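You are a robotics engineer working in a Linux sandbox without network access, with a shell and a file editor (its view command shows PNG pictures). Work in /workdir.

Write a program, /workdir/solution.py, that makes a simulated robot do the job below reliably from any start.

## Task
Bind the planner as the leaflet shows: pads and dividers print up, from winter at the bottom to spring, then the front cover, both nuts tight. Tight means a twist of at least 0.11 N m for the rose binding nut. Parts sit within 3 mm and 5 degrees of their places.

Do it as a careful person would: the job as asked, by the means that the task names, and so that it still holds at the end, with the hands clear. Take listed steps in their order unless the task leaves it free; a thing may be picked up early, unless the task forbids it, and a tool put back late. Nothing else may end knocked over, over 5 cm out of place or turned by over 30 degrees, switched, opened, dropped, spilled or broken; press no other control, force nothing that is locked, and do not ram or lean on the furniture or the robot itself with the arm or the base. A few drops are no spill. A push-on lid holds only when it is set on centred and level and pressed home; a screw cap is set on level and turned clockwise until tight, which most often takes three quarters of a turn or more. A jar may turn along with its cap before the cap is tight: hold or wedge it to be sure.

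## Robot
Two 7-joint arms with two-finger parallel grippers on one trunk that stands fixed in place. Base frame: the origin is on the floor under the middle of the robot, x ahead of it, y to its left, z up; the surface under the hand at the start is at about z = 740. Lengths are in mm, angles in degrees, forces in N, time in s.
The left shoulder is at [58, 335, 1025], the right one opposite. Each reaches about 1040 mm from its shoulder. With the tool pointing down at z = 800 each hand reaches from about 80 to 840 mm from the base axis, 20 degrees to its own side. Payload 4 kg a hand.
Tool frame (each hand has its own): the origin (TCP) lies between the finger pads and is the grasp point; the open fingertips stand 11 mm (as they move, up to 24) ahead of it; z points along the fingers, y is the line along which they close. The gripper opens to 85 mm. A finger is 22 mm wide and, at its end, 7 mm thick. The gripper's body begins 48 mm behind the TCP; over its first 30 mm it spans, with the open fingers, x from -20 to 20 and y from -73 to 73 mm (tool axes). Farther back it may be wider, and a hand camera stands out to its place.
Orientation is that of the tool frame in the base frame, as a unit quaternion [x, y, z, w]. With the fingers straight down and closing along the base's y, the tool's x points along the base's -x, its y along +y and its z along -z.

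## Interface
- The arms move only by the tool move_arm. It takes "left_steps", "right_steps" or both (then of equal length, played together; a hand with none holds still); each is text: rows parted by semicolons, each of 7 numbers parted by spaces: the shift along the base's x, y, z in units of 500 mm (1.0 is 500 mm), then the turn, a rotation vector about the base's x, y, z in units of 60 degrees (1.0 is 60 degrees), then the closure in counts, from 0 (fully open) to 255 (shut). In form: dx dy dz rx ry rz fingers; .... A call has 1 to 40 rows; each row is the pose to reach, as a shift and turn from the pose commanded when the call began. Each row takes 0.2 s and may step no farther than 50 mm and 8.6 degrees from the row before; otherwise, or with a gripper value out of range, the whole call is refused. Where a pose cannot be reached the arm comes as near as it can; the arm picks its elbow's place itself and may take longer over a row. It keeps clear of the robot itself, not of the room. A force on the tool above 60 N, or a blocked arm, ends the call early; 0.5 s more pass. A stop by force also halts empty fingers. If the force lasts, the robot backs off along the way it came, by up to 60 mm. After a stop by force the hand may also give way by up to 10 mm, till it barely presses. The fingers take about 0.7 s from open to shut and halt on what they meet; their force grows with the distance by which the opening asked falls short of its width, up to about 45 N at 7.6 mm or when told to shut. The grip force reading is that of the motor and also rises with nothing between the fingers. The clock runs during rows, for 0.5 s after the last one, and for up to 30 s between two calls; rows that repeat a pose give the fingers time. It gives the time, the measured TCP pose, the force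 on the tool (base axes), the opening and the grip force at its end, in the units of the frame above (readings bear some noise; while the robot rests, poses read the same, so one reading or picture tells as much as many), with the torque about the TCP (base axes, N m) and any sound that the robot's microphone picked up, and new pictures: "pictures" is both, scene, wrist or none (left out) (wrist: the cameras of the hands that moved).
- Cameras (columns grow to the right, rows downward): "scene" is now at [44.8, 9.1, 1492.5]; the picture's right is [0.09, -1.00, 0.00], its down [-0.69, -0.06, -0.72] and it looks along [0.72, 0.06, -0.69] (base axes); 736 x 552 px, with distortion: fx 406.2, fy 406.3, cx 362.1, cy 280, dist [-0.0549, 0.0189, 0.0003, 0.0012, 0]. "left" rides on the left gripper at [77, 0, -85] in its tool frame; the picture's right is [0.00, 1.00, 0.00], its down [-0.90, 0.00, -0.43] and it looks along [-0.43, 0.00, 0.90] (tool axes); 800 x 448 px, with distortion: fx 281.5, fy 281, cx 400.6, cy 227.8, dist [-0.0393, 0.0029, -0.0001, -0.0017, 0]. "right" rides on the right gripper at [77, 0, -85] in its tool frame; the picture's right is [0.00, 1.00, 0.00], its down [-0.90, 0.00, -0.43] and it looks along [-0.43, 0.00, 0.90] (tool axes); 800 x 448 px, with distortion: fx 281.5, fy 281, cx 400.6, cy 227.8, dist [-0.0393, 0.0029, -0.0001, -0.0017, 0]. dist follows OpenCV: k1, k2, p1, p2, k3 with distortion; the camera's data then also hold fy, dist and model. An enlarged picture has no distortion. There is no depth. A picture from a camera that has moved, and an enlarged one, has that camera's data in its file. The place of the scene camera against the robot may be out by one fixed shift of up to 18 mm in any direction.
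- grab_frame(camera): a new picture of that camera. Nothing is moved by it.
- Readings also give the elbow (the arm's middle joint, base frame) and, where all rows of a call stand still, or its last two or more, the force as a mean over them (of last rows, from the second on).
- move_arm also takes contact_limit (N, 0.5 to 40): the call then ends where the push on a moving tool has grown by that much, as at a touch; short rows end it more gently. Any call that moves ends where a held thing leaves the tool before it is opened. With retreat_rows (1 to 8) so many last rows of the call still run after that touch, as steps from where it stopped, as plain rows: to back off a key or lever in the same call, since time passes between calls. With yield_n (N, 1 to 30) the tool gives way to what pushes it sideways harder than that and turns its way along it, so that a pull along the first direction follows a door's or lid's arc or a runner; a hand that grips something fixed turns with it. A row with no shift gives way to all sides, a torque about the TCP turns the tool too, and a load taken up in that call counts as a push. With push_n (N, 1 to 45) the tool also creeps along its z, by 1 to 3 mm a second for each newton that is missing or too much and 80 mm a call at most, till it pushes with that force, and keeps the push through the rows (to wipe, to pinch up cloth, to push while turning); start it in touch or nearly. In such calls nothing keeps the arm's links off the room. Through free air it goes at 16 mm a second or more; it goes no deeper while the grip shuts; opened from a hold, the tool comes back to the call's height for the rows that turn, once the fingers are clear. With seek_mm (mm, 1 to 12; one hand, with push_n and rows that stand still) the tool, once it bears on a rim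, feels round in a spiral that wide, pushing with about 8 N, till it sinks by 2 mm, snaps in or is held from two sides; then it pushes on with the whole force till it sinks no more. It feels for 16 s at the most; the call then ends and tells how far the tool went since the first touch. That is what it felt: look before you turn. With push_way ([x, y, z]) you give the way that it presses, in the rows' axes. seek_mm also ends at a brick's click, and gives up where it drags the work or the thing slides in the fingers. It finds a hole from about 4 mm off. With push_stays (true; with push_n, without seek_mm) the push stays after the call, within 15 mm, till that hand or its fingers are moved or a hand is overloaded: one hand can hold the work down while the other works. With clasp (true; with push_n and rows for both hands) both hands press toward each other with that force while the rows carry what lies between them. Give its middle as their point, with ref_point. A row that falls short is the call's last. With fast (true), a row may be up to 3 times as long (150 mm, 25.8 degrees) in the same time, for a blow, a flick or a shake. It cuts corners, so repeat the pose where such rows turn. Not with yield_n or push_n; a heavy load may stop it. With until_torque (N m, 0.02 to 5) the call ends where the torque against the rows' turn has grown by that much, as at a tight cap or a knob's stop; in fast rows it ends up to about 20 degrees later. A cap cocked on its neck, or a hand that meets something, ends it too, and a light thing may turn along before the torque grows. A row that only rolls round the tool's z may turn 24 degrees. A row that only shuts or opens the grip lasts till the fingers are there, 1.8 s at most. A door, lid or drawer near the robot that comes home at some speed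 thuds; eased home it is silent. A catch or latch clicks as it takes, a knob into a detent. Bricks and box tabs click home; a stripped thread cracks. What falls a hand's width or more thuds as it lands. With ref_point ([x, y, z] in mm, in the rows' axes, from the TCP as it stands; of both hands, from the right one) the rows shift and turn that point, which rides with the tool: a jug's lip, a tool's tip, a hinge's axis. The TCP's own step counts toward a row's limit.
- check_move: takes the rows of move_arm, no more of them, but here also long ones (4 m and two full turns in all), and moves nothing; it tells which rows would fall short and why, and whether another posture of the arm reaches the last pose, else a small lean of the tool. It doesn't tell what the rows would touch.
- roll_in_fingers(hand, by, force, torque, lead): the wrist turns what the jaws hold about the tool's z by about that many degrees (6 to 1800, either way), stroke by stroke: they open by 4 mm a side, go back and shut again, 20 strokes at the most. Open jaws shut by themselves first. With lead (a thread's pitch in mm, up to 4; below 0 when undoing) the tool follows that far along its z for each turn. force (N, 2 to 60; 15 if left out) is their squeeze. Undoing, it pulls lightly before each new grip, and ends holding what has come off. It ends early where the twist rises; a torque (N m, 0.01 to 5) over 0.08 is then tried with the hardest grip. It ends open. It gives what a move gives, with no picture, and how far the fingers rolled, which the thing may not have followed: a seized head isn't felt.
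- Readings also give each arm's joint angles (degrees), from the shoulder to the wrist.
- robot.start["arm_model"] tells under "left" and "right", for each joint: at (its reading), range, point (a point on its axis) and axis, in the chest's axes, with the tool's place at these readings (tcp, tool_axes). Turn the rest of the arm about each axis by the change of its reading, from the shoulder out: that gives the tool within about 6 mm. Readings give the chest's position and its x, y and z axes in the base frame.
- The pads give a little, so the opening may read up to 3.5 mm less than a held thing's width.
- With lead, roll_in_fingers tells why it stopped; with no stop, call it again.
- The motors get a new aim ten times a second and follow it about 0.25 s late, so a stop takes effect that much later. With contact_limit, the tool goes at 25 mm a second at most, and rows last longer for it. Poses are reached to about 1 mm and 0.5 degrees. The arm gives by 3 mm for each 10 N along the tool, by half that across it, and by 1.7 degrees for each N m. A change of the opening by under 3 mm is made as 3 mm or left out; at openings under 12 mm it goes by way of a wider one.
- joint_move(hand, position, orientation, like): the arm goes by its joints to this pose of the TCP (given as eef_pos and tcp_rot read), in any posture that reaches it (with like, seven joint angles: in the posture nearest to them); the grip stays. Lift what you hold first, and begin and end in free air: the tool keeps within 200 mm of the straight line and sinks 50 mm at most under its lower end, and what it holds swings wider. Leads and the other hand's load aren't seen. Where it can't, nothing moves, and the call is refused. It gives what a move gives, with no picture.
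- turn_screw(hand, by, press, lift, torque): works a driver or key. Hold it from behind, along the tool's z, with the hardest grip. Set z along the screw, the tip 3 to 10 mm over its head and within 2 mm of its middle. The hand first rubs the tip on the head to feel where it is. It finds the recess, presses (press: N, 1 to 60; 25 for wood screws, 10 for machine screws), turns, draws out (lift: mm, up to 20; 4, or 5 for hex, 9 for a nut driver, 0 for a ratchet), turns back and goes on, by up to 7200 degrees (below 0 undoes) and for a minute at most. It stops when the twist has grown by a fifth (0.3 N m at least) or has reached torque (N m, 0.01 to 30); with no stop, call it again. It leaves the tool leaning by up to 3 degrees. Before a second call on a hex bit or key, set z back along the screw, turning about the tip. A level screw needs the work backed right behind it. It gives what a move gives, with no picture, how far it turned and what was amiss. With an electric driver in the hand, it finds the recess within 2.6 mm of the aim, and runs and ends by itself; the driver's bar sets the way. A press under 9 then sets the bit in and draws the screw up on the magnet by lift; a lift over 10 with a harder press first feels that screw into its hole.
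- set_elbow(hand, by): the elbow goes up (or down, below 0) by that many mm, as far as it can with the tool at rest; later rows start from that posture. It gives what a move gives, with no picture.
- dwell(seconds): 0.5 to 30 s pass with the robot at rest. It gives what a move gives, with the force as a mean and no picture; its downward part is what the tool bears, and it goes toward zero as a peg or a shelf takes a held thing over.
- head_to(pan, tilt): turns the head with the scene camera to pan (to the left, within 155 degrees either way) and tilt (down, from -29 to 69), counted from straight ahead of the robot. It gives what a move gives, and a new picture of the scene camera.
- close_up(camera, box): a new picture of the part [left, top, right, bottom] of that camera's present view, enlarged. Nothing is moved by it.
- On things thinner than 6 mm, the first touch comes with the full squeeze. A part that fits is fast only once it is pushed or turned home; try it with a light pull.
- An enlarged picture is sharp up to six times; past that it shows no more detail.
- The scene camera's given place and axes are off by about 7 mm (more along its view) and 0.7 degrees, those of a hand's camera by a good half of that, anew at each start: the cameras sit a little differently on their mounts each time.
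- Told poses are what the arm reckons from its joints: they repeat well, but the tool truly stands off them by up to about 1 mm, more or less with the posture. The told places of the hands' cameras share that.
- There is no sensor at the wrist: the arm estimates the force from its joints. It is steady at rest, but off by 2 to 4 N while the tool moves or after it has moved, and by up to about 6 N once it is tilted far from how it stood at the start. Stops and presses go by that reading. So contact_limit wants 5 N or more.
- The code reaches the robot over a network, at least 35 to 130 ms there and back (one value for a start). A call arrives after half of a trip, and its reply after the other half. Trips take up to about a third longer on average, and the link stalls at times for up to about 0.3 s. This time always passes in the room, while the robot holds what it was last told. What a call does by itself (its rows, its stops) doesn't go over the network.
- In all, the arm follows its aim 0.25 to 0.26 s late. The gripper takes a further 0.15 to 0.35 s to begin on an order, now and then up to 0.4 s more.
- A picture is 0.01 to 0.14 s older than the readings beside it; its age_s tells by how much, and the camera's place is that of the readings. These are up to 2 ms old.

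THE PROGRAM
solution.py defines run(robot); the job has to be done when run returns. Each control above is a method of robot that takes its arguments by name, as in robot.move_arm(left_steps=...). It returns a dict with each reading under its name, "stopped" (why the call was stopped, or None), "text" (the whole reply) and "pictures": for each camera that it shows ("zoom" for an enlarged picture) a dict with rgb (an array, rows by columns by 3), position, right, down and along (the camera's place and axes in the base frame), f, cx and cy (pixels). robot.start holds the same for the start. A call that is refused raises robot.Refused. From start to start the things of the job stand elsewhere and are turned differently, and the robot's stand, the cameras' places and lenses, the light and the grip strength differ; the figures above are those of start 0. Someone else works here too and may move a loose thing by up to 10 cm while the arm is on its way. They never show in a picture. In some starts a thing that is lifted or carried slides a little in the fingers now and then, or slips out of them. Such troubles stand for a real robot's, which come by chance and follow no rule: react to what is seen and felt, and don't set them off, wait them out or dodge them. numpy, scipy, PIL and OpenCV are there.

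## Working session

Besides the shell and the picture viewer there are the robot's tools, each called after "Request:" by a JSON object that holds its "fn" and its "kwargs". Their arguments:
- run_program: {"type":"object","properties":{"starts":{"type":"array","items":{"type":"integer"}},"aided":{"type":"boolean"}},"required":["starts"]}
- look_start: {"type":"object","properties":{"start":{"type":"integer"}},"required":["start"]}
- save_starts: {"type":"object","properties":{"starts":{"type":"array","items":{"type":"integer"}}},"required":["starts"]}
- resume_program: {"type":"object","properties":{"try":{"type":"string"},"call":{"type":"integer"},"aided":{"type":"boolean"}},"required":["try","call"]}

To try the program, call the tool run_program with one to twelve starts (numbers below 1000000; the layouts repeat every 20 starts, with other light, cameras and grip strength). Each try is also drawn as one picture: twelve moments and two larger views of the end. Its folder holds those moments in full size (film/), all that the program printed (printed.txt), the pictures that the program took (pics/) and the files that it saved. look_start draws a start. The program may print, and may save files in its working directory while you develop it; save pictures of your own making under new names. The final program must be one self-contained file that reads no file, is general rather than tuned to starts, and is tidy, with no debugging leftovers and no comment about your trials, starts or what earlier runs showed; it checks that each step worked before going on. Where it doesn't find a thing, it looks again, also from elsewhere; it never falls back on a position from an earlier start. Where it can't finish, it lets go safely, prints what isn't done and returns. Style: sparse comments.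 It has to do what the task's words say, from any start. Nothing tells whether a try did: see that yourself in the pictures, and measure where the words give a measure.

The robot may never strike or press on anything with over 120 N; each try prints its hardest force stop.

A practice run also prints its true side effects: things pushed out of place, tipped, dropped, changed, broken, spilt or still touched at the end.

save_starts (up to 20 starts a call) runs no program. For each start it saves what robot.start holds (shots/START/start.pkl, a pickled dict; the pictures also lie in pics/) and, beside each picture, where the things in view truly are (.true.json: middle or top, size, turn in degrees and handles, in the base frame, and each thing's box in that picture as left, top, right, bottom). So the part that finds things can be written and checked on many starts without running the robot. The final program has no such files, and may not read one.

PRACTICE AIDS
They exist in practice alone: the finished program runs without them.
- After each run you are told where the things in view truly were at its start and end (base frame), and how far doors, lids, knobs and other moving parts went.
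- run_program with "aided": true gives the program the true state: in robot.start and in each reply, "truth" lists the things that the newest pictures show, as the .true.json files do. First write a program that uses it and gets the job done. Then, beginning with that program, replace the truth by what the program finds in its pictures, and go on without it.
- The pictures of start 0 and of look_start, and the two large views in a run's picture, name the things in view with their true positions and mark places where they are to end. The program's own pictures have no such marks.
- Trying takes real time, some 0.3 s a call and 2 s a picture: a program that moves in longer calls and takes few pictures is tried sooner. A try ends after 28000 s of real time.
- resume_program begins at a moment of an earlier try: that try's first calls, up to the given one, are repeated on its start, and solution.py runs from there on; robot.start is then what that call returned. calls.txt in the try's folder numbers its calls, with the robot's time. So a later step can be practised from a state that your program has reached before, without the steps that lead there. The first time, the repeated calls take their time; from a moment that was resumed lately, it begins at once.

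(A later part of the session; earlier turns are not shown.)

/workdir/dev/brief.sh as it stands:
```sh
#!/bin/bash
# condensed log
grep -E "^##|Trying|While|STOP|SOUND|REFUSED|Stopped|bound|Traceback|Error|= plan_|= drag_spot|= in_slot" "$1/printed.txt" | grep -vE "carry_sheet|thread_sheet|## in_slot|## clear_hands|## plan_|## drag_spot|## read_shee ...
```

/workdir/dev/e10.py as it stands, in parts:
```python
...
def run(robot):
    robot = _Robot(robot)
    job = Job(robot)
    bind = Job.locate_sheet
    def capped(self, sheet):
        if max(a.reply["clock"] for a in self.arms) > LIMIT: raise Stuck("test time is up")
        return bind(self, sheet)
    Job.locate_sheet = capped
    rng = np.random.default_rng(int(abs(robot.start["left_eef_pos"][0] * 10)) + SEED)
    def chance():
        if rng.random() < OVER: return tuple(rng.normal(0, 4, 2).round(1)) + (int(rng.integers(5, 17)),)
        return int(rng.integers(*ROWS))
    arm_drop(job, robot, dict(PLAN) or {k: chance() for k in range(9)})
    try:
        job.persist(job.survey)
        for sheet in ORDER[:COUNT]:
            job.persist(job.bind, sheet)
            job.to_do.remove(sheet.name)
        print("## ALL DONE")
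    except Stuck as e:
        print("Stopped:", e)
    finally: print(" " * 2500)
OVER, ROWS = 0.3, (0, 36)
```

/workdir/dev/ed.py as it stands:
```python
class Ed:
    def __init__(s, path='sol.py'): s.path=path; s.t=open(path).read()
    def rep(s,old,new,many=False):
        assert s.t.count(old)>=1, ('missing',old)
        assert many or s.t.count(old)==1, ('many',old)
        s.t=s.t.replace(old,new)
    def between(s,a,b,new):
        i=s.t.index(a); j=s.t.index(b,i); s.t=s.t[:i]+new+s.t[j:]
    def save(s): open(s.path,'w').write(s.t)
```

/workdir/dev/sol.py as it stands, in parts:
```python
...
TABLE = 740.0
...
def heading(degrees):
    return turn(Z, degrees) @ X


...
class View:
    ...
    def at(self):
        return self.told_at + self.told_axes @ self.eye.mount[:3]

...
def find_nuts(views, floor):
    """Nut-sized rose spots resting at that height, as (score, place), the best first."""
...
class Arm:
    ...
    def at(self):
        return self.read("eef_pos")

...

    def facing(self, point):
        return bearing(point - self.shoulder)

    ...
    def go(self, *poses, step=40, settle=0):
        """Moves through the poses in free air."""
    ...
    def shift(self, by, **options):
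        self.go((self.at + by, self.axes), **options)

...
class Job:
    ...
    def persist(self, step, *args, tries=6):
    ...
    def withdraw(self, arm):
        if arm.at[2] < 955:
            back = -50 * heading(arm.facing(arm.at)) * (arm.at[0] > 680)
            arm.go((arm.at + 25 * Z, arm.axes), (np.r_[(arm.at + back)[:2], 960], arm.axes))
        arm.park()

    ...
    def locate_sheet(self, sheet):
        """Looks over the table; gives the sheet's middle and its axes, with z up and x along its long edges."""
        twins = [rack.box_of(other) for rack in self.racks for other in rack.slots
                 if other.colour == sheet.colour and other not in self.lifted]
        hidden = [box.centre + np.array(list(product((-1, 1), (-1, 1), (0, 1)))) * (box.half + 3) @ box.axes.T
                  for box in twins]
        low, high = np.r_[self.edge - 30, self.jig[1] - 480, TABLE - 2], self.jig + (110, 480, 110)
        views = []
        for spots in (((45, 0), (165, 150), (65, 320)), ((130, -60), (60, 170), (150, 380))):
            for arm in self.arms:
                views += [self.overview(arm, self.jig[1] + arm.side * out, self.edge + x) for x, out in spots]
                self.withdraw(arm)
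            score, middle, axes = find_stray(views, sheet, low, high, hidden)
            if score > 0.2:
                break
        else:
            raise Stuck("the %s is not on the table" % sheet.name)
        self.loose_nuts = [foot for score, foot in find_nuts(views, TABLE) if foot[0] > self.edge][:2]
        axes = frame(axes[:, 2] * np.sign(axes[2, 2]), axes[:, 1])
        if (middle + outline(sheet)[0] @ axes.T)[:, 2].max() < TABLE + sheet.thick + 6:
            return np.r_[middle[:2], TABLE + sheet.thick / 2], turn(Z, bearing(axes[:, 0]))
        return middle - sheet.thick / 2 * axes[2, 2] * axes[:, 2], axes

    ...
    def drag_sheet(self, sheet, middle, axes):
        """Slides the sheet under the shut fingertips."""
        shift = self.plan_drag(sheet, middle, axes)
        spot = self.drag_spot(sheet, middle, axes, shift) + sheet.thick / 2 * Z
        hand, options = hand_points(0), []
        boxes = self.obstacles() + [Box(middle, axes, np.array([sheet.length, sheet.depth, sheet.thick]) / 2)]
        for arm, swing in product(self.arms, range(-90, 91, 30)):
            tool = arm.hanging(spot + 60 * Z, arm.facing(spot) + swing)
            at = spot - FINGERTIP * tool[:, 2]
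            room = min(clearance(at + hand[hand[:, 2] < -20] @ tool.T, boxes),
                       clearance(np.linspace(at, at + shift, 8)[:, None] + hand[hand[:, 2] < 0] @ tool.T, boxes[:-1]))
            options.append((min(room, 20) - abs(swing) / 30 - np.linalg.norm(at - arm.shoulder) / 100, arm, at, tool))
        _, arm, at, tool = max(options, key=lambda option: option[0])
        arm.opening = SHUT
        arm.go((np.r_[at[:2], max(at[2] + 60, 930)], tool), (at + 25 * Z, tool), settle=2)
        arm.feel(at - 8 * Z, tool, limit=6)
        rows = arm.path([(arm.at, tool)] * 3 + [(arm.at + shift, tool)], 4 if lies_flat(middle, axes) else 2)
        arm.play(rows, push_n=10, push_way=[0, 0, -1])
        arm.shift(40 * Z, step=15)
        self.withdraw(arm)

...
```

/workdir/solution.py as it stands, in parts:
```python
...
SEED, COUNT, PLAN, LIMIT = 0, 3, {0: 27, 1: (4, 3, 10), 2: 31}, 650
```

Request:
{"fn": "run_program", "kwargs": {"starts": [18,11], "aided": true}}

```text
start 18: the program ran to its end; ended at 184 s after 95 calls; force stops 0; side effects: none; picture: runs/018_start18/film.png
truly, at the start (base frame, mm): blue page pad middle [728.0, -247.0, 800.0], turned 25.0 degrees; blue tab divider middle [679.0, 326.0, 807.0], turned -156.0 degrees; orange page pad middle [695.0, -174.0, 800.0], turned 25.0 degrees; orange tab divider middle [729.0, 217.0, 807.0], turned -156.0 degrees; yellow page pad middle [745.0, -283.0, 800.0], turned 25.0 degrees; yellow tab divider middle [663.0, 363.0, 807.0], turned -156.0 degrees; green page pad middle [712.0, -210.0, 800.0], turned 25.0 degrees; green tab divider middle [712.0, 253.0, 807.0], turned -156.0 degrees; planner front cover middle [696.0, 290.0, 804.0], turned -156.0 degrees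; rose binding nut middle [622.0, 83.0, 746.0], turned -158.0 degrees; rose binding nut middle [598.0, -10.0, 746.0], turned -68.0 degrees; tab rack middle [696.0, 290.0, 771.0], turned -66.0 degrees; planner back cover middle [765.0, 20.0, 796.0], turned -90.0 degrees
truly, at the end (base frame, mm): blue page pad middle [596.0, 177.0, 742.0], turned -63.0 degrees; blue tab divider middle [679.0, 326.0, 807.0], turned -156.0 degrees; orange page pad middle [695.0, -174.0, 800.0], turned 25.0 degrees; orange tab divider middle [729.0, 217.0, 807.0], turned -156.0 degrees; yellow page pad middle [745.0, -283.0, 800.0], turned 25.0 degrees; yellow tab divider middle [663.0, 363.0, 807.0], turned -156.0 degrees; green page pad middle [712.0, -210.0, 800.0], turned 25.0 degrees; green tab divider middle [712.0, 253.0, 807.0], turned -156.0 degrees; planner front cover middle [696.0, 290.0, 804.0], turned -156.0 degrees; rose binding nut middle [629.0, 81.0, 746.0], turned -135.0 degrees; rose binding nut middle [598.0, -10.0, 746.0], turned -69.0 degrees; tab rack middle [696.0, 290.0, 771.0], turned -66.0 degrees; planner back cover middle [765.0, 20.0, 796.0], turned -90.0 degrees; teal earbud case middle [605.0, 610.0, 752.0], turned -20.0 degrees; orange battery case middle [700.0, 620.0, 750.0], turned -10.0 degrees

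start 11: the program ran to its end; ended at 662 s after 333 calls; force stops 0; side effects: none; picture: runs/018_start11/film.png
truly, at the start (base frame, mm): blue page pad middle [699.0, -307.0, 800.0], turned 0.0 degrees; blue tab divider middle [688.0, 277.0, 807.0], turned -152.0 degrees; orange page pad middle [699.0, -227.0, 800.0], turned 0.0 degrees; orange tab divider middle [745.0, 171.0, 807.0], turned -152.0 degrees; yellow page pad middle [699.0, -347.0, 800.0], turned 0.0 degrees; yellow tab divider middle [670.0, 312.0, 807.0], turned -152.0 degrees; green page pad middle [699.0, -267.0, 800.0], turned 0.0 degrees; green tab divider middle [726.0, 206.0, 807.0], turned -152.0 degrees; planner front cover middle [707.0, 241.0, 804.0], turned -152.0 degrees; rose binding nut middle [699.0, 66.0, 746.0], turned -8.0 degrees; rose binding nut middle [675.0, -93.0, 746.0], turned -44.0 degrees; pad rack middle [699.0, -287.0, 771.0], turned -90.0 degrees; teal earbud case middle [655.0, 560.0, 752.0], turned -20.0 degrees; pink travel mouse middle [670.0, 645.0, 755.0], turned -4.0 degrees
truly, at the end (base frame, mm): blue page pad middle [816.0, -31.0, 780.0], turned -90.0 degrees; blue tab divider middle [809.0, -31.0, 784.0], turned -90.0 degrees; orange page pad middle [793.0, -33.0, 787.0], turned -88.0 degrees; orange tab divider middle [745.0, 171.0, 807.0], turned -152.0 degrees; yellow page pad middle [699.0, -347.0, 800.0], turned 0.0 degrees; yellow tab divider middle [669.0, 312.0, 807.0], turned -152.0 degrees; green page pad middle [699.0, -267.0, 800.0], turned 0.0 degrees; green tab divider middle [726.0, 206.0, 807.0], turned -152.0 degrees; planner front cover middle [707.0, 241.0, 804.0], turned -152.0 degrees; rose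 binding nut middle [699.0, 68.0, 746.0], turned -14.0 degrees; rose binding nut middle [677.0, -146.0, 746.0], turned -38.0 degrees; pad rack middle [699.0, -287.0, 771.0], turned -90.0 degrees; tab rack middle [707.0, 241.0, 771.0], turned -62.0 degrees; teal earbud case middle [655.0, 560.0, 752.0], turned -20.0 degrees; planner back cover middle [815.0, -31.0, 796.0], turned -90.0 degrees; orange battery case middle [750.0, 570.0, 750.0], turned -10.0 degrees
```

```bash
cd /workdir; dev/brief.sh runs/018_start18 300; echo; dev/brief.sh runs/018_start11 300
```

```text
## survey ()
## bind (winter pad)
## DROP winter pad row 27 at [617.78 26.02 922. ]
Trying again: dropped on purpose
## bind (winter pad)
 = in_slot False
## located t=110 [608.16 35.89 754.51] tilt 0 yaw 117 nuts [([ 940., -114., 740.])] TRUTH [([608.0, 35.0, 755.0], -63.0, 0), ([622.0, 83.0, 746.0], -158.0, 0), ([598.0, -10.0, 746.0], -69.0, 0)]
 = plan_drag [ 0. 120. 0.]
 = drag_spot [585.46 46.37 754.32]
## located t=162 [607.7 151.73 748.75] tilt 6 yaw 116 nuts [([598. , -10.5, 740. ]), ([ 940. , -115.5, 740. ])] TRUTH [([608.0, 151.0, 750.0], -63.0, 6), ([622.0, 84.0, 746.0], -158.0, 0), ([598.0, -10.0, 746.0], -69.0, 0)]
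 = plan_drag [-15. 25.98 0. ]
 = drag_spot [594.08 172.53 746.14]
Trying again: the right hand did not arrive (out of reach)
While clearing the hands: the right hand did not arrive (out of reach)
While clearing the hands: the right hand did not arrive (out of reach)
Stopped: the right hand does not come clear

## survey ()
## bind (winter pad)
## DROP winter pad row 27 at [663.66 -27.13 922. ]
Trying again: dropped on purpose
## bind (winter pad)
 = in_slot False
## located t=107 [666.89 24.77 749.69] tilt 5 yaw 96 nuts [([676., -93., 740.])] TRUTH [([668.0, 24.0, 751.0], -84.0, 6), ([698.0, 67.0, 746.0], -8.0, 0), ([675.0, -93.0, 746.0], -44.0, 0)]
 = plan_drag [-23.29 -86.93 0. ]
 = drag_spot [646.39 10.64 747.4 ]
## located t=153 [647.29 -60.73 742.5 ] tilt 0 yaw 96 nuts [([ 677.5, -147. , 740. ]), ([700. , 67.5, 740. ])] TRUTH [([648.0, -62.0, 742.0], -83.0, 0), ([699.0, 68.0, 746.0], -14.0, 0), ([677.0, -146.0, 746.0], -38.0, 0)]
 = plan_drag [-56.74 32.76 0. ]
 = drag_spot [659.29 -60.73 742.5 ]
## located t=192 [594.68 -28.98 742.5 ] tilt 0 yaw 80 nuts [([ 677.5, -145.5, 740. ]), ([700. , 67.5, 740. ])] TRUTH [([595.0, -30.0, 742.0], -100.0, 0), ([699.0, 68.0, 746.0], -14.0, 0), ([677.0, -146.0, 746.0], -38.0, 0)]
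 = plan_face_grip (right, [534.9 -79.73 742.5 ], [[ 0.58 0. 0.81] [-0.81 0. 0.58] [ 0. -1. 0. ]])
## hand_over (winter pad, right, ([ 23.07 -0.06 107.42], [[ 0.71 0.7 0. ] [ 0. -0. -1. ] [-0.7 0.71 -0. ]]))
## hand_over (winter pad, left, ([41.5 0. 78. ], [[0. 1. 0.] [0. 0. 1.] [1. 0. 0.]]))
## bind (winter divider)
## DROP winter divider over the posts (4, 3, 10)
Trying again: dropped on purpose
## bind (winter divider)
 = in_slot False
## located t=349 [807.92 -25.01 800.39] tilt 20 yaw 86 nuts [([ 677.5, -145.5, 740. ]), ([700. , 67.5, 740. ])] TRUTH [([802.0, -25.0, 799.0], -94.0, 20), ([699.0, 68.0, 746.0], -14.0, 0), ([677.0, -146.0, 746.0], -38.0, 0)]
 = plan_drag [-150. 0. 0.]
 = drag_spot [768.43 -24.95 785.8 ]
## located t=401 [734.78 -13.21 770.6 ] tilt 29 yaw 97 nuts [([ 677.5, -145.5, 740. ]), ([698.5, 70.5, 740. ])] TRUTH [([729.0, -14.0, 768.0], -82.0, 30), ([699.0, 68.0, 746.0], -14.0, 0), ([677.0, -146.0, 746.0], -38.0, 0)]
 = plan_drag [-86.93 -23.29 0. ]
 = drag_spot [739.94 -12.34 773.52]
## located t=446 [717.5 -16.62 764.42] tilt 24 yaw 99 nuts [([ 677.5, -145.5, 740. ]), ([698.5, 70.5, 740. ])] TRUTH [([712.0, -18.0, 763.0], -80.0, 24), ([699.0, 68.0, 746.0], -14.0, 0), ([677.0, -146.0, 746.0], -38.0, 0)]
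 = plan_drag [-77.94 -45. 0. ]
 = drag_spot [739.9 -0.19 774.48]
## located t=492 [682.4 -39.01 741. ] tilt 0 yaw 93 nuts [([ 677.5, -145.5, 740. ]), ([700. , 67.5, 740. ])] TRUTH [([676.0, -40.0, 741.0], -87.0, 0), ([699.0, 68.0, 746.0], -14.0, 0), ([677.0, -146.0, 746.0], -38.0, 0)]
 = plan_drag [-91.86 0. 0. ]
 = drag_spot [694.4 -39.01 741. ]
## located t=532 [592.56 -38.44 741. ] tilt 0 yaw 92 nuts [([ 677.5, -145.5, 740. ]), ([700. , 67.5, 740. ])] TRUTH [([586.0, -39.0, 741.0], -88.0, 0), ([699.0, 68.0, 746.0], -14.0, 0), ([677.0, -146.0, 746.0], -38.0, 0)]
 = plan_face_grip (left, [540.31 20.04 741. ], [[ 0.69 0. 0.73] [ 0.73 0. -0.69] [ 0. 1. 0. ]])
## hand_over (winter divider, left, ([ 23.68 -0.49 106.9 ], [[-0.7 0.71 0. ] [ 0. -0.01 1. ] [ 0.71 0.7 0. ]]))
## hand_over (winter divider, right, ([41.5 0. 78. ], [[ 0. 1. 0.] [ 0. 0. -1.] [-1. 0. 0.]]))
REFUSED joint_move it found no way there; nothing moved
## bind (autumn pad)
## DROP autumn pad row 31 at [760.31 -29.73 902.97]
Trying again: dropped on purpose
## bind (autumn pad)
 = in_slot False
Stopped: test time is up
```

```bash
cd /workdir; tail -32 runs/018_start18/printed.txt | cut -c1-220; grep -n "REFUSED" -B6 -A4 runs/018_start11/printed.txt | cut -c1-200
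```

```text
 78 t=155.4 move r p[ 542.6   20.2 1008.9] q[ 43  28  -5  84  29  52 -61] F[ 0.7 -1.2  0.7] T[0.14 0.2  0.04] w85.2 g0 
 79 pic grab_frame right
 80 t=157.4 move r p[ 662.9 -130.8 1009.1] q[ 19  30  -7  81  21  46 -36] F[-0.4 -1.2  1.5] T[ 0.17 -0.04  0.11] w85.2 g0 
 81 pic grab_frame right
 82 t=159.4 move r p[ 563.  -300.2 1008.3] q[ -5  12 -11 108   9  32 -12] F[-0.3 -0.5  0.6] T[-0.06  0.03 -0.1 ] w85.2 g0 
 83 pic grab_frame right
 84 t=162.5 join r p[ 589.8 -279.9 1010.2] q[ -1  33 -11  69   6  79 -10] F[ 1.1 -1.5  0.5] T[ 0.33  0.03 -0.05] w85.2 g0 
   = find_stray (0.72, [607.56 151.95 751.22], [[-0.44 -0.9  -0.06] [ 0.89 -0.44  0.09] [-0.1  -0.01  0.99]])
   = find_nuts ((0.78, [598.  -10.5 740. ]), (0.64, [ 940.  -115.5  740. ]))
## located t=162 [607.7  151.73 748.75] tilt 6 yaw 116 nuts [array([598. , -10.5, 740. ]), array([ 940. , -115.5,  740. ])] TRUTH [([608.0, 151.0, 750.0], -63.0, 6), ([622.0, 84.0, 746.0], -158.0, 0), ([598.0, -10.0, 746
## plan_face_grip (winter pad, [607.7  151.73 748.75], [[-0.44 -0.9  -0.06] [ 0.89 -0.44  0.09] [-0.1  -0.01  0.99]])
## plan_drag (winter pad, [607.7  151.73 748.75], [[-0.44 -0.9  -0.06] [ 0.89 -0.44  0.09] [-0.1  -0.01  0.99]])
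   = plan_drag [-15.    25.98   0.  ]
## drag_spot (winter pad, [607.7  151.73 748.75], [[-0.44 -0.9  -0.06] [ 0.89 -0.44  0.09] [-0.1  -0.01  0.99]], [-15.    25.98   0.  ])
   = drag_spot [594.08 172.53 746.14]
 85 t=170.8 move r p[592.3 170.6 797.8] q[ 36  69 -28  39  29  68  50] F[ 0.1 -0.4  0.8] T[ 0.04 -0.06 -0.01] w0.0 g36 
 86 t=172.7 move r p[591.4 169.6 775.3] q[ 35  70 -28  40  29  66  49] F[-0.8 -0.8  2.9] T[-0.05 -0.11  0.04] w0.0 g36 STOP stopped in row 7 (right hand): the force on the tool changed by as much as was asked; the comman
 87 t=176.8 move r p[579.3 194.9 769.7] q[ 38  72 -27  37  29  66  48] F[-0.2 -3.9  8.3] T[-0.06 -0.32 -0.05] w0.0 g35 
 88 t=178.0 move r p[576.3 195.6 804.6] q[ 38  70 -28  36  28  70  48] F[-1.   0.2 -0.5] T[ 0.02 -0.16 -0.16] w0.0 g35 
 89 t=178.7 move r p[579.7 195.  809. ] q[ 38  69 -28  36  28  70  48] F[-1.2 -0.6 -0.2] T[ 0.11 -0.07 -0.09] w0.0 g36 
 90 t=179.7 move r p[579.9 195.9 832.2] q[ 39  69 -28  33  28  74  49] F[-0.1 -0.4 -0.1] T[ 0.02 -0.13  0.  ] w0.0 g35 
 91 t=180.4 move r p[579.8 195.6 831.8] q[ 39  69 -28  33  28  74  49] F[-0.1 -0.4 -0.2] T[ 0.02 -0.13  0.01] w0.0 g36 
Trying again: the right hand did not arrive (out of reach)
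## clear_hands ()
 92 t=181.2 move r p[579.8 195.6 831.7] q[ 39  69 -28  33  28  74  49] F[ 0.  -0.4 -0.2] T[ 0.02 -0.12  0.01] w0.0 g35 
 93 t=182.0 move r p[579.8 195.6 831.8] q[ 39  69 -28  33  28  74  49] F[ 0.  -0.4 -0.2] T[ 0.02 -0.12  0.01] w0.0 g35 
While clearing the hands: the right hand did not arrive (out of reach)
 94 t=182.7 move r p[579.8 195.6 831.8] q[ 39  69 -28  33  28  74  49] F[ 0.  -0.3 -0.2] T[ 0.01 -0.12  0.01] w0.0 g35 
 95 t=183.5 move r p[579.8 195.6 831.8] q[ 39  69 -28  33  28  74  49] F[-0.1 -0.4 -0.2] T[ 0.03 -0.13  0.  ] w0.0 g35 
While clearing the hands: the right hand did not arrive (out of reach)
Stopped: the right hand does not come clear
                                                                                                                                                                                                                            
433-311 pic close_up right
434-   = sheet_rise 0.43
435-   = shows_print True
436-312 t=617.9 move r p[735.1 -50.3 960.9] q[ 27  45  -1  62  18  50 -36] F[0.6 0.6 3.7] T[-0.35  0.25  0.14] w84.8 g0 
437-313 t=620.3 join r p[ 590.  -279.8 1010.6] q[ -1  33 -12  69   6  79 -10] F[0.8 0.8 0.6] T[-0.31  0.08 -0.15] w84.8 g0 
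438-314 t=622.6 move l p[671.1  -7.7 958.6] q[ 34  52 -22 104 -51 -75 -59] F[ 3.3 -1.6 -0.1] T[-0.05  0.14  0.26] w10.9 g0 
439:REFUSED joint_move it found no way there; nothing moved
440-315 t=626.4 move l p[ 590.4  280.9 1010.4] q[ 4 32 -2 69  1 79 -6] F[-1.   0.2 -0.2] T[-0.17 -0.05 -0.05] w10.9 g0 
441-316 t=627.5 join l p[ 590.5  280.1 1009.2] q[  0  33 -11  69   6  79 -10] F[-0.5 -1.   1.3] T[ 0.03 -0.07 -0.06] w10.9 g0 
442-## bind (autumn pad)
443-317 t=629.5 move r p[ 700.4 -226.8  902.9] q[  6  55  -9  46   8  80 -13] F[-0.5  0.7  2.5] T[-0.34 -0.08 -0.05] w84.8 g0 
```

View /workdir/runs/018_start18/film.png

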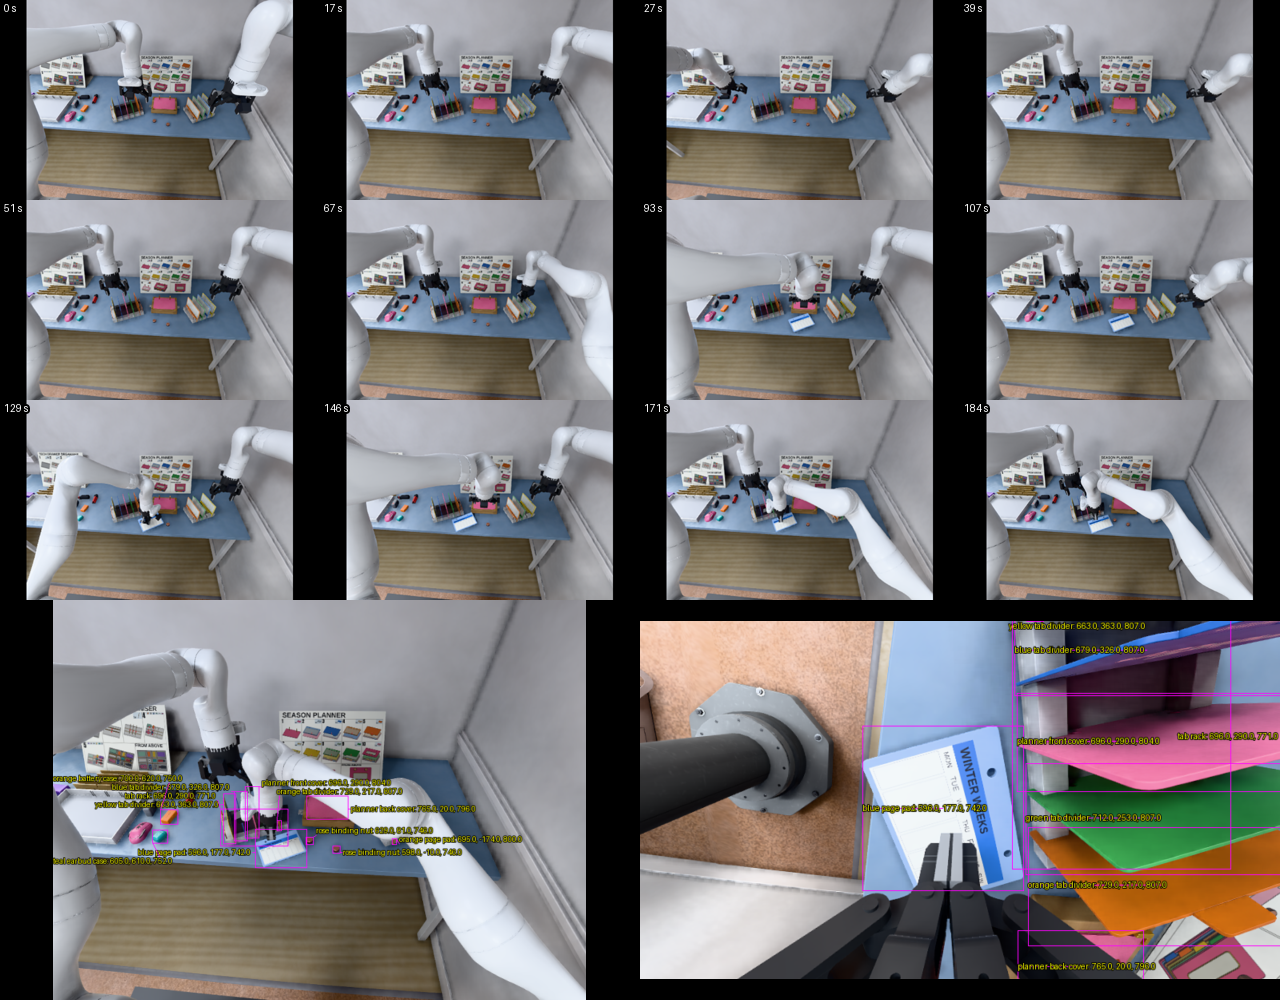

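```bash
cd /workdir/dev; cat > p2.py <<'E'
from ed import Ed
e=Ed()
e.rep('''            back = -50 * heading(arm.facing(arm.at)) * (arm.at[0] > 680)
            arm.go((arm.at + 25 * Z, arm.axes), (np.r_[(arm.at + back)[:2], 960], arm.axes))
''','''            x, y, _ = arm.at - 50 * heading(arm.facing(arm.at)) * (arm.at[0] > 680)
            arm.go((arm.at + 25 * Z, arm.axes), (np.array([x, y + arm.side * arm.overreach(y), 960]), arm.axes))
''')
e.rep('''    def facing(self, point):''','''    def overreach(self, y):
        """How far that y lies in the room that the other hand needs for waiting."""
        return max(0, -self.side * y - 110)

    def facing(self, point):''')
e.rep('''            options.append((min(room, 20) - abs(swing) / 30 - np.linalg.norm(at - arm.shoulder) / 100, arm, at, tool))
''','''            strain = np.linalg.norm(at - arm.shoulder) / 100 + max(map(arm.overreach, (at[1], at[1] + shift[1])))
            options.append((min(room, 20) - abs(swing) / 30 - strain, arm, at, tool))
''')
e.rep('''find_nuts(views, TABLE) if foot[0] > self.edge][:2]''','''find_nuts(views, TABLE) if self.edge < foot[0] < self.jig[0]][:2]''')
e.save()
E
python3 p2.py
python3 - <<'E'
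from ed import Ed
e=Ed('e10.py')
e.rep("dict(PLAN) or {k: chance() for k in range(9)})","dict(PLAN) or {int(k): chance() for k in rng.permutation(COUNT)[:DROPS]})")
e.rep('''        print("## ALL DONE")''','''        for arm in job.arms if COUNT == 9 else ():
            job.persist(job.fit_nut, arm, tries=12)
        print("## ALL DONE")''')
e.rep("OVER, ROWS = 0.3, (0, 36)","OVER, ROWS, DROPS = 0.3, (0, 36), 3")
e.save()
E
(cat sol.py dbg.py e10.py; echo 'SEED, COUNT, PLAN, LIMIT = 1, 9, {}, 1700') > ../solution.py; nproc
```

```text
2
```

Request:
{"fn": "run_program", "kwargs": {"starts": [19,0,6,13,7,2], "aided": true}}

```text
start 19: the program ran to its end; ended at 1601 s after 759 calls; force stops 0; side effects: none; picture: runs/019_start19/film.png
truly, at the start (base frame, mm): blue page pad middle [727.0, -187.0, 800.0], turned 13.0 degrees; blue tab divider middle [745.0, 412.0, 807.0], turned 168.0 degrees; orange page pad middle [708.0, -109.0, 800.0], turned 13.0 degrees; orange tab divider middle [719.0, 295.0, 807.0], turned 168.0 degrees; yellow page pad middle [736.0, -225.0, 800.0], turned 13.0 degrees; yellow tab divider middle [753.0, 451.0, 807.0], turned 168.0 degrees; green page pad middle [718.0, -148.0, 800.0], turned 13.0 degrees; green tab divider middle [728.0, 334.0, 807.0], turned 168.0 degrees; planner front cover middle [736.0, 373.0, 804.0], turned 168.0 degrees; rose binding nut middle [733.0, 142.0, 746.0], turned -15.0 degrees; rose binding nut middle [622.0, 10.0, 746.0], turned 121.0 degrees; pad rack middle [722.0, -167.0, 771.0], turned -77.0 degrees; tab rack middle [736.0, 373.0, 771.0], turned -102.0 degrees
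truly, at the end (base frame, mm): blue page pad middle [816.0, 69.0, 780.0], turned -90.0 degrees; blue tab divider middle [809.0, 69.0, 784.0], turned -90.0 degrees; orange page pad middle [816.0, 69.0, 787.0], turned -90.0 degrees; orange tab divider middle [809.0, 69.0, 791.0], turned -90.0 degrees; yellow page pad middle [816.0, 70.0, 794.0], turned -90.0 degrees; yellow tab divider middle [809.0, 70.0, 798.0], turned -90.0 degrees; green page pad middle [815.0, 69.0, 801.0], turned -90.0 degrees; green tab divider middle [809.0, 70.0, 805.0], turned -90.0 degrees; planner front cover middle [816.0, 70.0, 807.0], turned -90.0 degrees; rose binding nut middle [857.0, 109.0, 815.0], turned 55.0 degrees; rose binding nut middle [856.0, 29.0, 815.0], turned 150.0 degrees; pad rack middle [722.0, -167.0, 771.0], turned -77.0 degrees; tab rack middle [737.0, 376.0, 771.0], turned -102.0 degrees; planner back cover middle [816.0, 69.0, 796.0], turned -90.0 degrees

start 0: the program ran to its end; ended at 599 s after 312 calls; force stops 0; side effects: none; picture: runs/019_start0/film.png
truly, at the start (base frame, mm): blue page pad middle [720.0, -262.0, 800.0], turned -6.0 degrees; blue tab divider middle [695.0, 410.0, 807.0], turned -159.0 degrees; orange page pad middle [729.0, -182.0, 800.0], turned -6.0 degrees; orange tab divider middle [738.0, 298.0, 807.0], turned -159.0 degrees; yellow page pad middle [716.0, -302.0, 800.0], turned -6.0 degrees; yellow tab divider middle [680.0, 448.0, 807.0], turned -159.0 degrees; green page pad middle [724.0, -222.0, 800.0], turned -6.0 degrees; green tab divider middle [724.0, 336.0, 807.0], turned -159.0 degrees; planner front cover middle [709.0, 373.0, 804.0], turned -159.0 degrees; rose binding nut middle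 [586.0, 88.0, 746.0], turned -82.0 degrees; rose binding nut middle [653.0, -94.0, 746.0], turned -6.0 degrees; teal earbud case middle [605.0, 660.0, 752.0], turned -20.0 degrees; pink travel mouse middle [620.0, 745.0, 755.0], turned -4.0 degrees; orange battery case middle [700.0, 670.0, 750.0], turned -10.0 degrees; pad rack middle [722.0, -242.0, 771.0], turned -96.0 degrees; grey action camera middle [732.0, 754.0, 761.0], turned 5.0 degrees
truly, at the end (base frame, mm): blue page pad middle [764.0, 69.0, 780.0], turned -90.0 degrees; blue tab divider middle [757.0, 70.0, 784.0], turned -90.0 degrees; orange page pad middle [764.0, 70.0, 787.0], turned -90.0 degrees; orange tab divider middle [757.0, 70.0, 791.0], turned -90.0 degrees; yellow page pad middle [764.0, 70.0, 794.0], turned -90.0 degrees; yellow tab divider middle [681.0, 367.0, 824.0], turned -157.0 degrees; green page pad middle [724.0, -222.0, 800.0], turned -6.0 degrees; green tab divider middle [723.0, 336.0, 807.0], turned -159.0 degrees; planner front cover middle [710.0, 372.0, 805.0], turned -159.0 degrees; rose binding nut middle [586.0, 88.0, 746.0], turned -82.0 degrees; rose binding nut middle [653.0, -102.0, 746.0], turned -5.0 degrees; pad rack middle [722.0, -242.0, 771.0], turned -96.0 degrees; tab rack middle [709.0, 373.0, 771.0], turned -69.0 degrees; planner back cover middle [765.0, 69.0, 796.0], turned -90.0 degrees; planner leaflet middle [977.0, 169.0, 873.0], turned -98.0 degrees

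start 6: the program ran to its end; ended at 1755 s after 830 calls; force stops 0; side effects: none; picture: runs/019_start6/film.png
truly, at the start (base frame, mm): blue page pad middle [714.0, -349.0, 800.0], turned -24.0 degrees; blue tab divider middle [726.0, 299.0, 807.0], turned -179.0 degrees; orange page pad middle [747.0, -276.0, 800.0], turned -24.0 degrees; orange tab divider middle [728.0, 179.0, 807.0], turned -179.0 degrees; yellow page pad middle [698.0, -386.0, 800.0], turned -24.0 degrees; yellow tab divider middle [726.0, 339.0, 807.0], turned -179.0 degrees; green page pad middle [730.0, -313.0, 800.0], turned -24.0 degrees; green tab divider middle [727.0, 219.0, 807.0], turned -179.0 degrees; planner front cover middle [727.0, 259.0, 804.0], turned -179.0 degrees; rose binding nut middle [705.0, 102.0, 746.0], turned 117.0 degrees; rose binding nut middle [613.0, -51.0, 746.0], turned -94.0 degrees; teal earbud case middle [655.0, 560.0, 752.0], turned -20.0 degrees; pink travel mouse middle [670.0, 645.0, 755.0], turned -4.0 degrees; pad rack middle [722.0, -331.0, 771.0], turned -114.0 degrees; orange battery case middle [750.0, 570.0, 750.0], turned -10.0 degrees; grey action camera middle [782.0, 654.0, 761.0], turned 5.0 degrees
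truly, at the end (base frame, mm): blue page pad middle [815.0, -30.0, 780.0], turned -91.0 degrees; blue tab divider middle [808.0, -29.0, 784.0], turned -91.0 degrees; orange page pad middle [815.0, -30.0, 787.0], turned -91.0 degrees; orange tab divider middle [808.0, -29.0, 791.0], turned -91.0 degrees; yellow page pad middle [815.0, -29.0, 794.0], turned -91.0 degrees; yellow tab divider middle [808.0, -29.0, 798.0], turned -91.0 degrees; green page pad middle [815.0, -30.0, 801.0], turned -91.0 degrees; green tab divider middle [808.0, -30.0, 805.0], turned -90.0 degrees; planner front cover middle [815.0, -30.0, 807.0], turned -90.0 degrees; rose binding nut middle [856.0, 9.0, 815.0], turned -180.0 degrees; rose binding nut middle [856.0, -71.0, 815.0], turned -54.0 degrees; tab rack middle [727.0, 259.0, 771.0], turned -89.0 degrees; pad rack middle [722.0, -331.0, 771.0], turned -114.0 degrees; teal earbud case middle [655.0, 560.0, 752.0], turned -20.0 degrees; planner back cover middle [815.0, -30.0, 796.0], turned -90.0 degrees; orange battery case middle [750.0, 570.0, 750.0], turned -10.0 degrees

start 13: the program ran to its end; ended at 1292 s after 697 calls; force stops 0; side effects: none; picture: runs/019_start13/film.png
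truly, at the start (base frame, mm): blue page pad middle [729.0, -278.0, 800.0], turned 29.0 degrees; blue tab divider middle [751.0, 326.0, 807.0], turned 155.0 degrees; orange page pad middle [690.0, -208.0, 800.0], turned 29.0 degrees; orange tab divider middle [701.0, 217.0, 807.0], turned 155.0 degrees; yellow page pad middle [748.0, -313.0, 800.0], turned 29.0 degrees; yellow tab divider middle [768.0, 362.0, 807.0], turned 155.0 degrees; green page pad middle [710.0, -243.0, 800.0], turned 29.0 degrees; green tab divider middle [718.0, 253.0, 807.0], turned 155.0 degrees; planner front cover middle [735.0, 289.0, 804.0], turned 155.0 degrees; rose binding nut middle [660.0, -43.0, 746.0], turned 157.0 degrees; rose binding nut middle [619.0, 30.0, 746.0], turned 117.0 degrees; teal earbud case middle [605.0, 560.0, 752.0], turned -20.0 degrees; pink travel mouse middle [620.0, 645.0, 755.0], turned -4.0 degrees; pad rack middle [719.0, -260.0, 771.0], turned -61.0 degrees; orange battery case middle [700.0, 570.0, 750.0], turned -10.0 degrees; grey action camera middle [732.0, 654.0, 761.0], turned 5.0 degrees
truly, at the end (base frame, mm): blue page pad middle [765.0, -31.0, 780.0], turned -90.0 degrees; blue tab divider middle [758.0, -31.0, 784.0], turned -90.0 degrees; orange page pad middle [765.0, -31.0, 787.0], turned -90.0 degrees; orange tab divider middle [759.0, -31.0, 791.0], turned -90.0 degrees; yellow page pad middle [766.0, -31.0, 794.0], turned -90.0 degrees; yellow tab divider middle [768.0, -35.0, 810.0], turned -95.0 degrees; green page pad middle [541.0, -100.0, 742.0], turned -114.0 degrees; green tab divider middle [718.0, 253.0, 807.0], turned 155.0 degrees; planner front cover middle [735.0, 289.0, 804.0], turned 155.0 degrees; rose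 binding nut middle [652.0, -105.0, 746.0], turned -177.0 degrees; rose binding nut middle [554.0, 54.0, 746.0], turned 80.0 degrees; tab rack middle [735.0, 289.0, 771.0], turned -115.0 degrees; pad rack middle [719.0, -260.0, 771.0], turned -61.0 degrees; teal earbud case middle [605.0, 560.0, 752.0], turned -20.0 degrees; planner back cover middle [765.0, -31.0, 796.0], turned -90.0 degrees; orange battery case middle [700.0, 570.0, 750.0], turned -10.0 degrees

start 7: the program ran to its end; ended at 125 s after 72 calls; force stops 0; side effects: none; picture: runs/019_start7/film.png
truly, at the start (base frame, mm): blue page pad middle [741.0, -351.0, 800.0], turned 7.0 degrees; blue tab divider middle [678.0, 247.0, 807.0], turned -180.0 degrees; orange page pad middle [731.0, -271.0, 800.0], turned 7.0 degrees; orange tab divider middle [678.0, 127.0, 807.0], turned -180.0 degrees; yellow page pad middle [745.0, -390.0, 800.0], turned 7.0 degrees; yellow tab divider middle [678.0, 287.0, 807.0], turned -180.0 degrees; green page pad middle [736.0, -311.0, 800.0], turned 7.0 degrees; green tab divider middle [678.0, 167.0, 807.0], turned -180.0 degrees; planner front cover middle [678.0, 207.0, 804.0], turned -180.0 degrees; rose binding nut middle [641.0, 66.0, 746.0], turned -98.0 degrees; rose binding nut middle [733.0, -157.0, 746.0], turned 179.0 degrees; teal earbud case middle [655.0, 560.0, 752.0], turned -20.0 degrees; pink travel mouse middle [670.0, 645.0, 755.0], turned -4.0 degrees; orange battery case middle [750.0, 570.0, 750.0], turned -10.0 degrees; grey action camera middle [782.0, 654.0, 761.0], turned 5.0 degrees
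truly, at the end (base frame, mm): blue page pad middle [659.0, -52.0, 742.0], turned 12.0 degrees; blue tab divider middle [678.0, 247.0, 807.0], turned -180.0 degrees; orange page pad middle [731.0, -271.0, 800.0], turned 7.0 degrees; orange tab divider middle [678.0, 127.0, 807.0], turned -180.0 degrees; yellow page pad middle [745.0, -390.0, 800.0], turned 7.0 degrees; yellow tab divider middle [678.0, 287.0, 807.0], turned -180.0 degrees; green page pad middle [736.0, -311.0, 800.0], turned 7.0 degrees; green tab divider middle [678.0, 167.0, 807.0], turned -180.0 degrees; planner front cover middle [678.0, 207.0, 804.0], turned -180.0 degrees; rose binding nut middle [640.0, 68.0, 746.0], turned -97.0 degrees; rose binding nut middle [733.0, -157.0, 746.0], turned 179.0 degrees; planner back cover middle [815.0, -30.0, 796.0], turned -90.0 degrees; pad rack middle [738.0, -331.0, 771.0], turned -83.0 degrees; tab rack middle [678.0, 207.0, 771.0], turned -90.0 degrees; planner leaflet middle [1019.0, 55.0, 873.0], turned -82.0 degrees

start 2: the program ran to its end; ended at 998 s after 515 calls; force stops 0; side effects: none; picture: runs/019_start2/film.png
truly, at the start (base frame, mm): blue page pad middle [708.0, -256.0, 800.0], turned -5.0 degrees; blue tab divider middle [766.0, 349.0, 807.0], turned 173.0 degrees; orange page pad middle [716.0, -176.0, 800.0], turned -5.0 degrees; orange tab divider middle [752.0, 230.0, 807.0], turned 173.0 degrees; yellow page pad middle [705.0, -296.0, 800.0], turned -5.0 degrees; yellow tab divider middle [771.0, 389.0, 807.0], turned 173.0 degrees; green page pad middle [712.0, -216.0, 800.0], turned -5.0 degrees; green tab divider middle [757.0, 270.0, 807.0], turned 173.0 degrees; planner front cover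 middle [762.0, 310.0, 804.0], turned 173.0 degrees; rose binding nut middle [595.0, 23.0, 746.0], turned -95.0 degrees; rose binding nut middle [600.0, -112.0, 746.0], turned -110.0 degrees; pad rack middle [710.0, -236.0, 771.0], turned -95.0 degrees; planner back cover middle [765.0, 20.0, 796.0], turned -90.0 degrees
truly, at the end (base frame, mm): blue page pad middle [765.0, 19.0, 780.0], turned -90.0 degrees; blue tab divider middle [758.0, 19.0, 784.0], turned -90.0 degrees; orange page pad middle [765.0, 19.0, 787.0], turned -90.0 degrees; orange tab divider middle [758.0, 19.0, 791.0], turned -90.0 degrees; yellow page pad middle [765.0, 19.0, 794.0], turned -90.0 degrees; yellow tab divider middle [758.0, 19.0, 798.0], turned -90.0 degrees; green page pad middle [765.0, 19.0, 801.0], turned -90.0 degrees; green tab divider middle [543.0, -22.0, 741.0], turned -170.0 degrees; planner front cover middle [763.0, 311.0, 804.0], turned 173.0 degrees; rose binding nut middle [601.0, 76.0, 746.0], turned -92.0 degrees; rose binding nut middle [600.0, -112.0, 746.0], turned -110.0 degrees; tab rack middle [763.0, 311.0, 771.0], turned -97.0 degrees; planner back cover middle [765.0, 19.0, 796.0], turned -90.0 degrees; pad rack middle [710.0, -236.0, 771.0], turned -95.0 degrees; teal earbud case middle [605.0, 610.0, 752.0], turned -20.0 degrees; orange battery case middle [700.0, 620.0, 750.0], turned -10.0 degrees
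```

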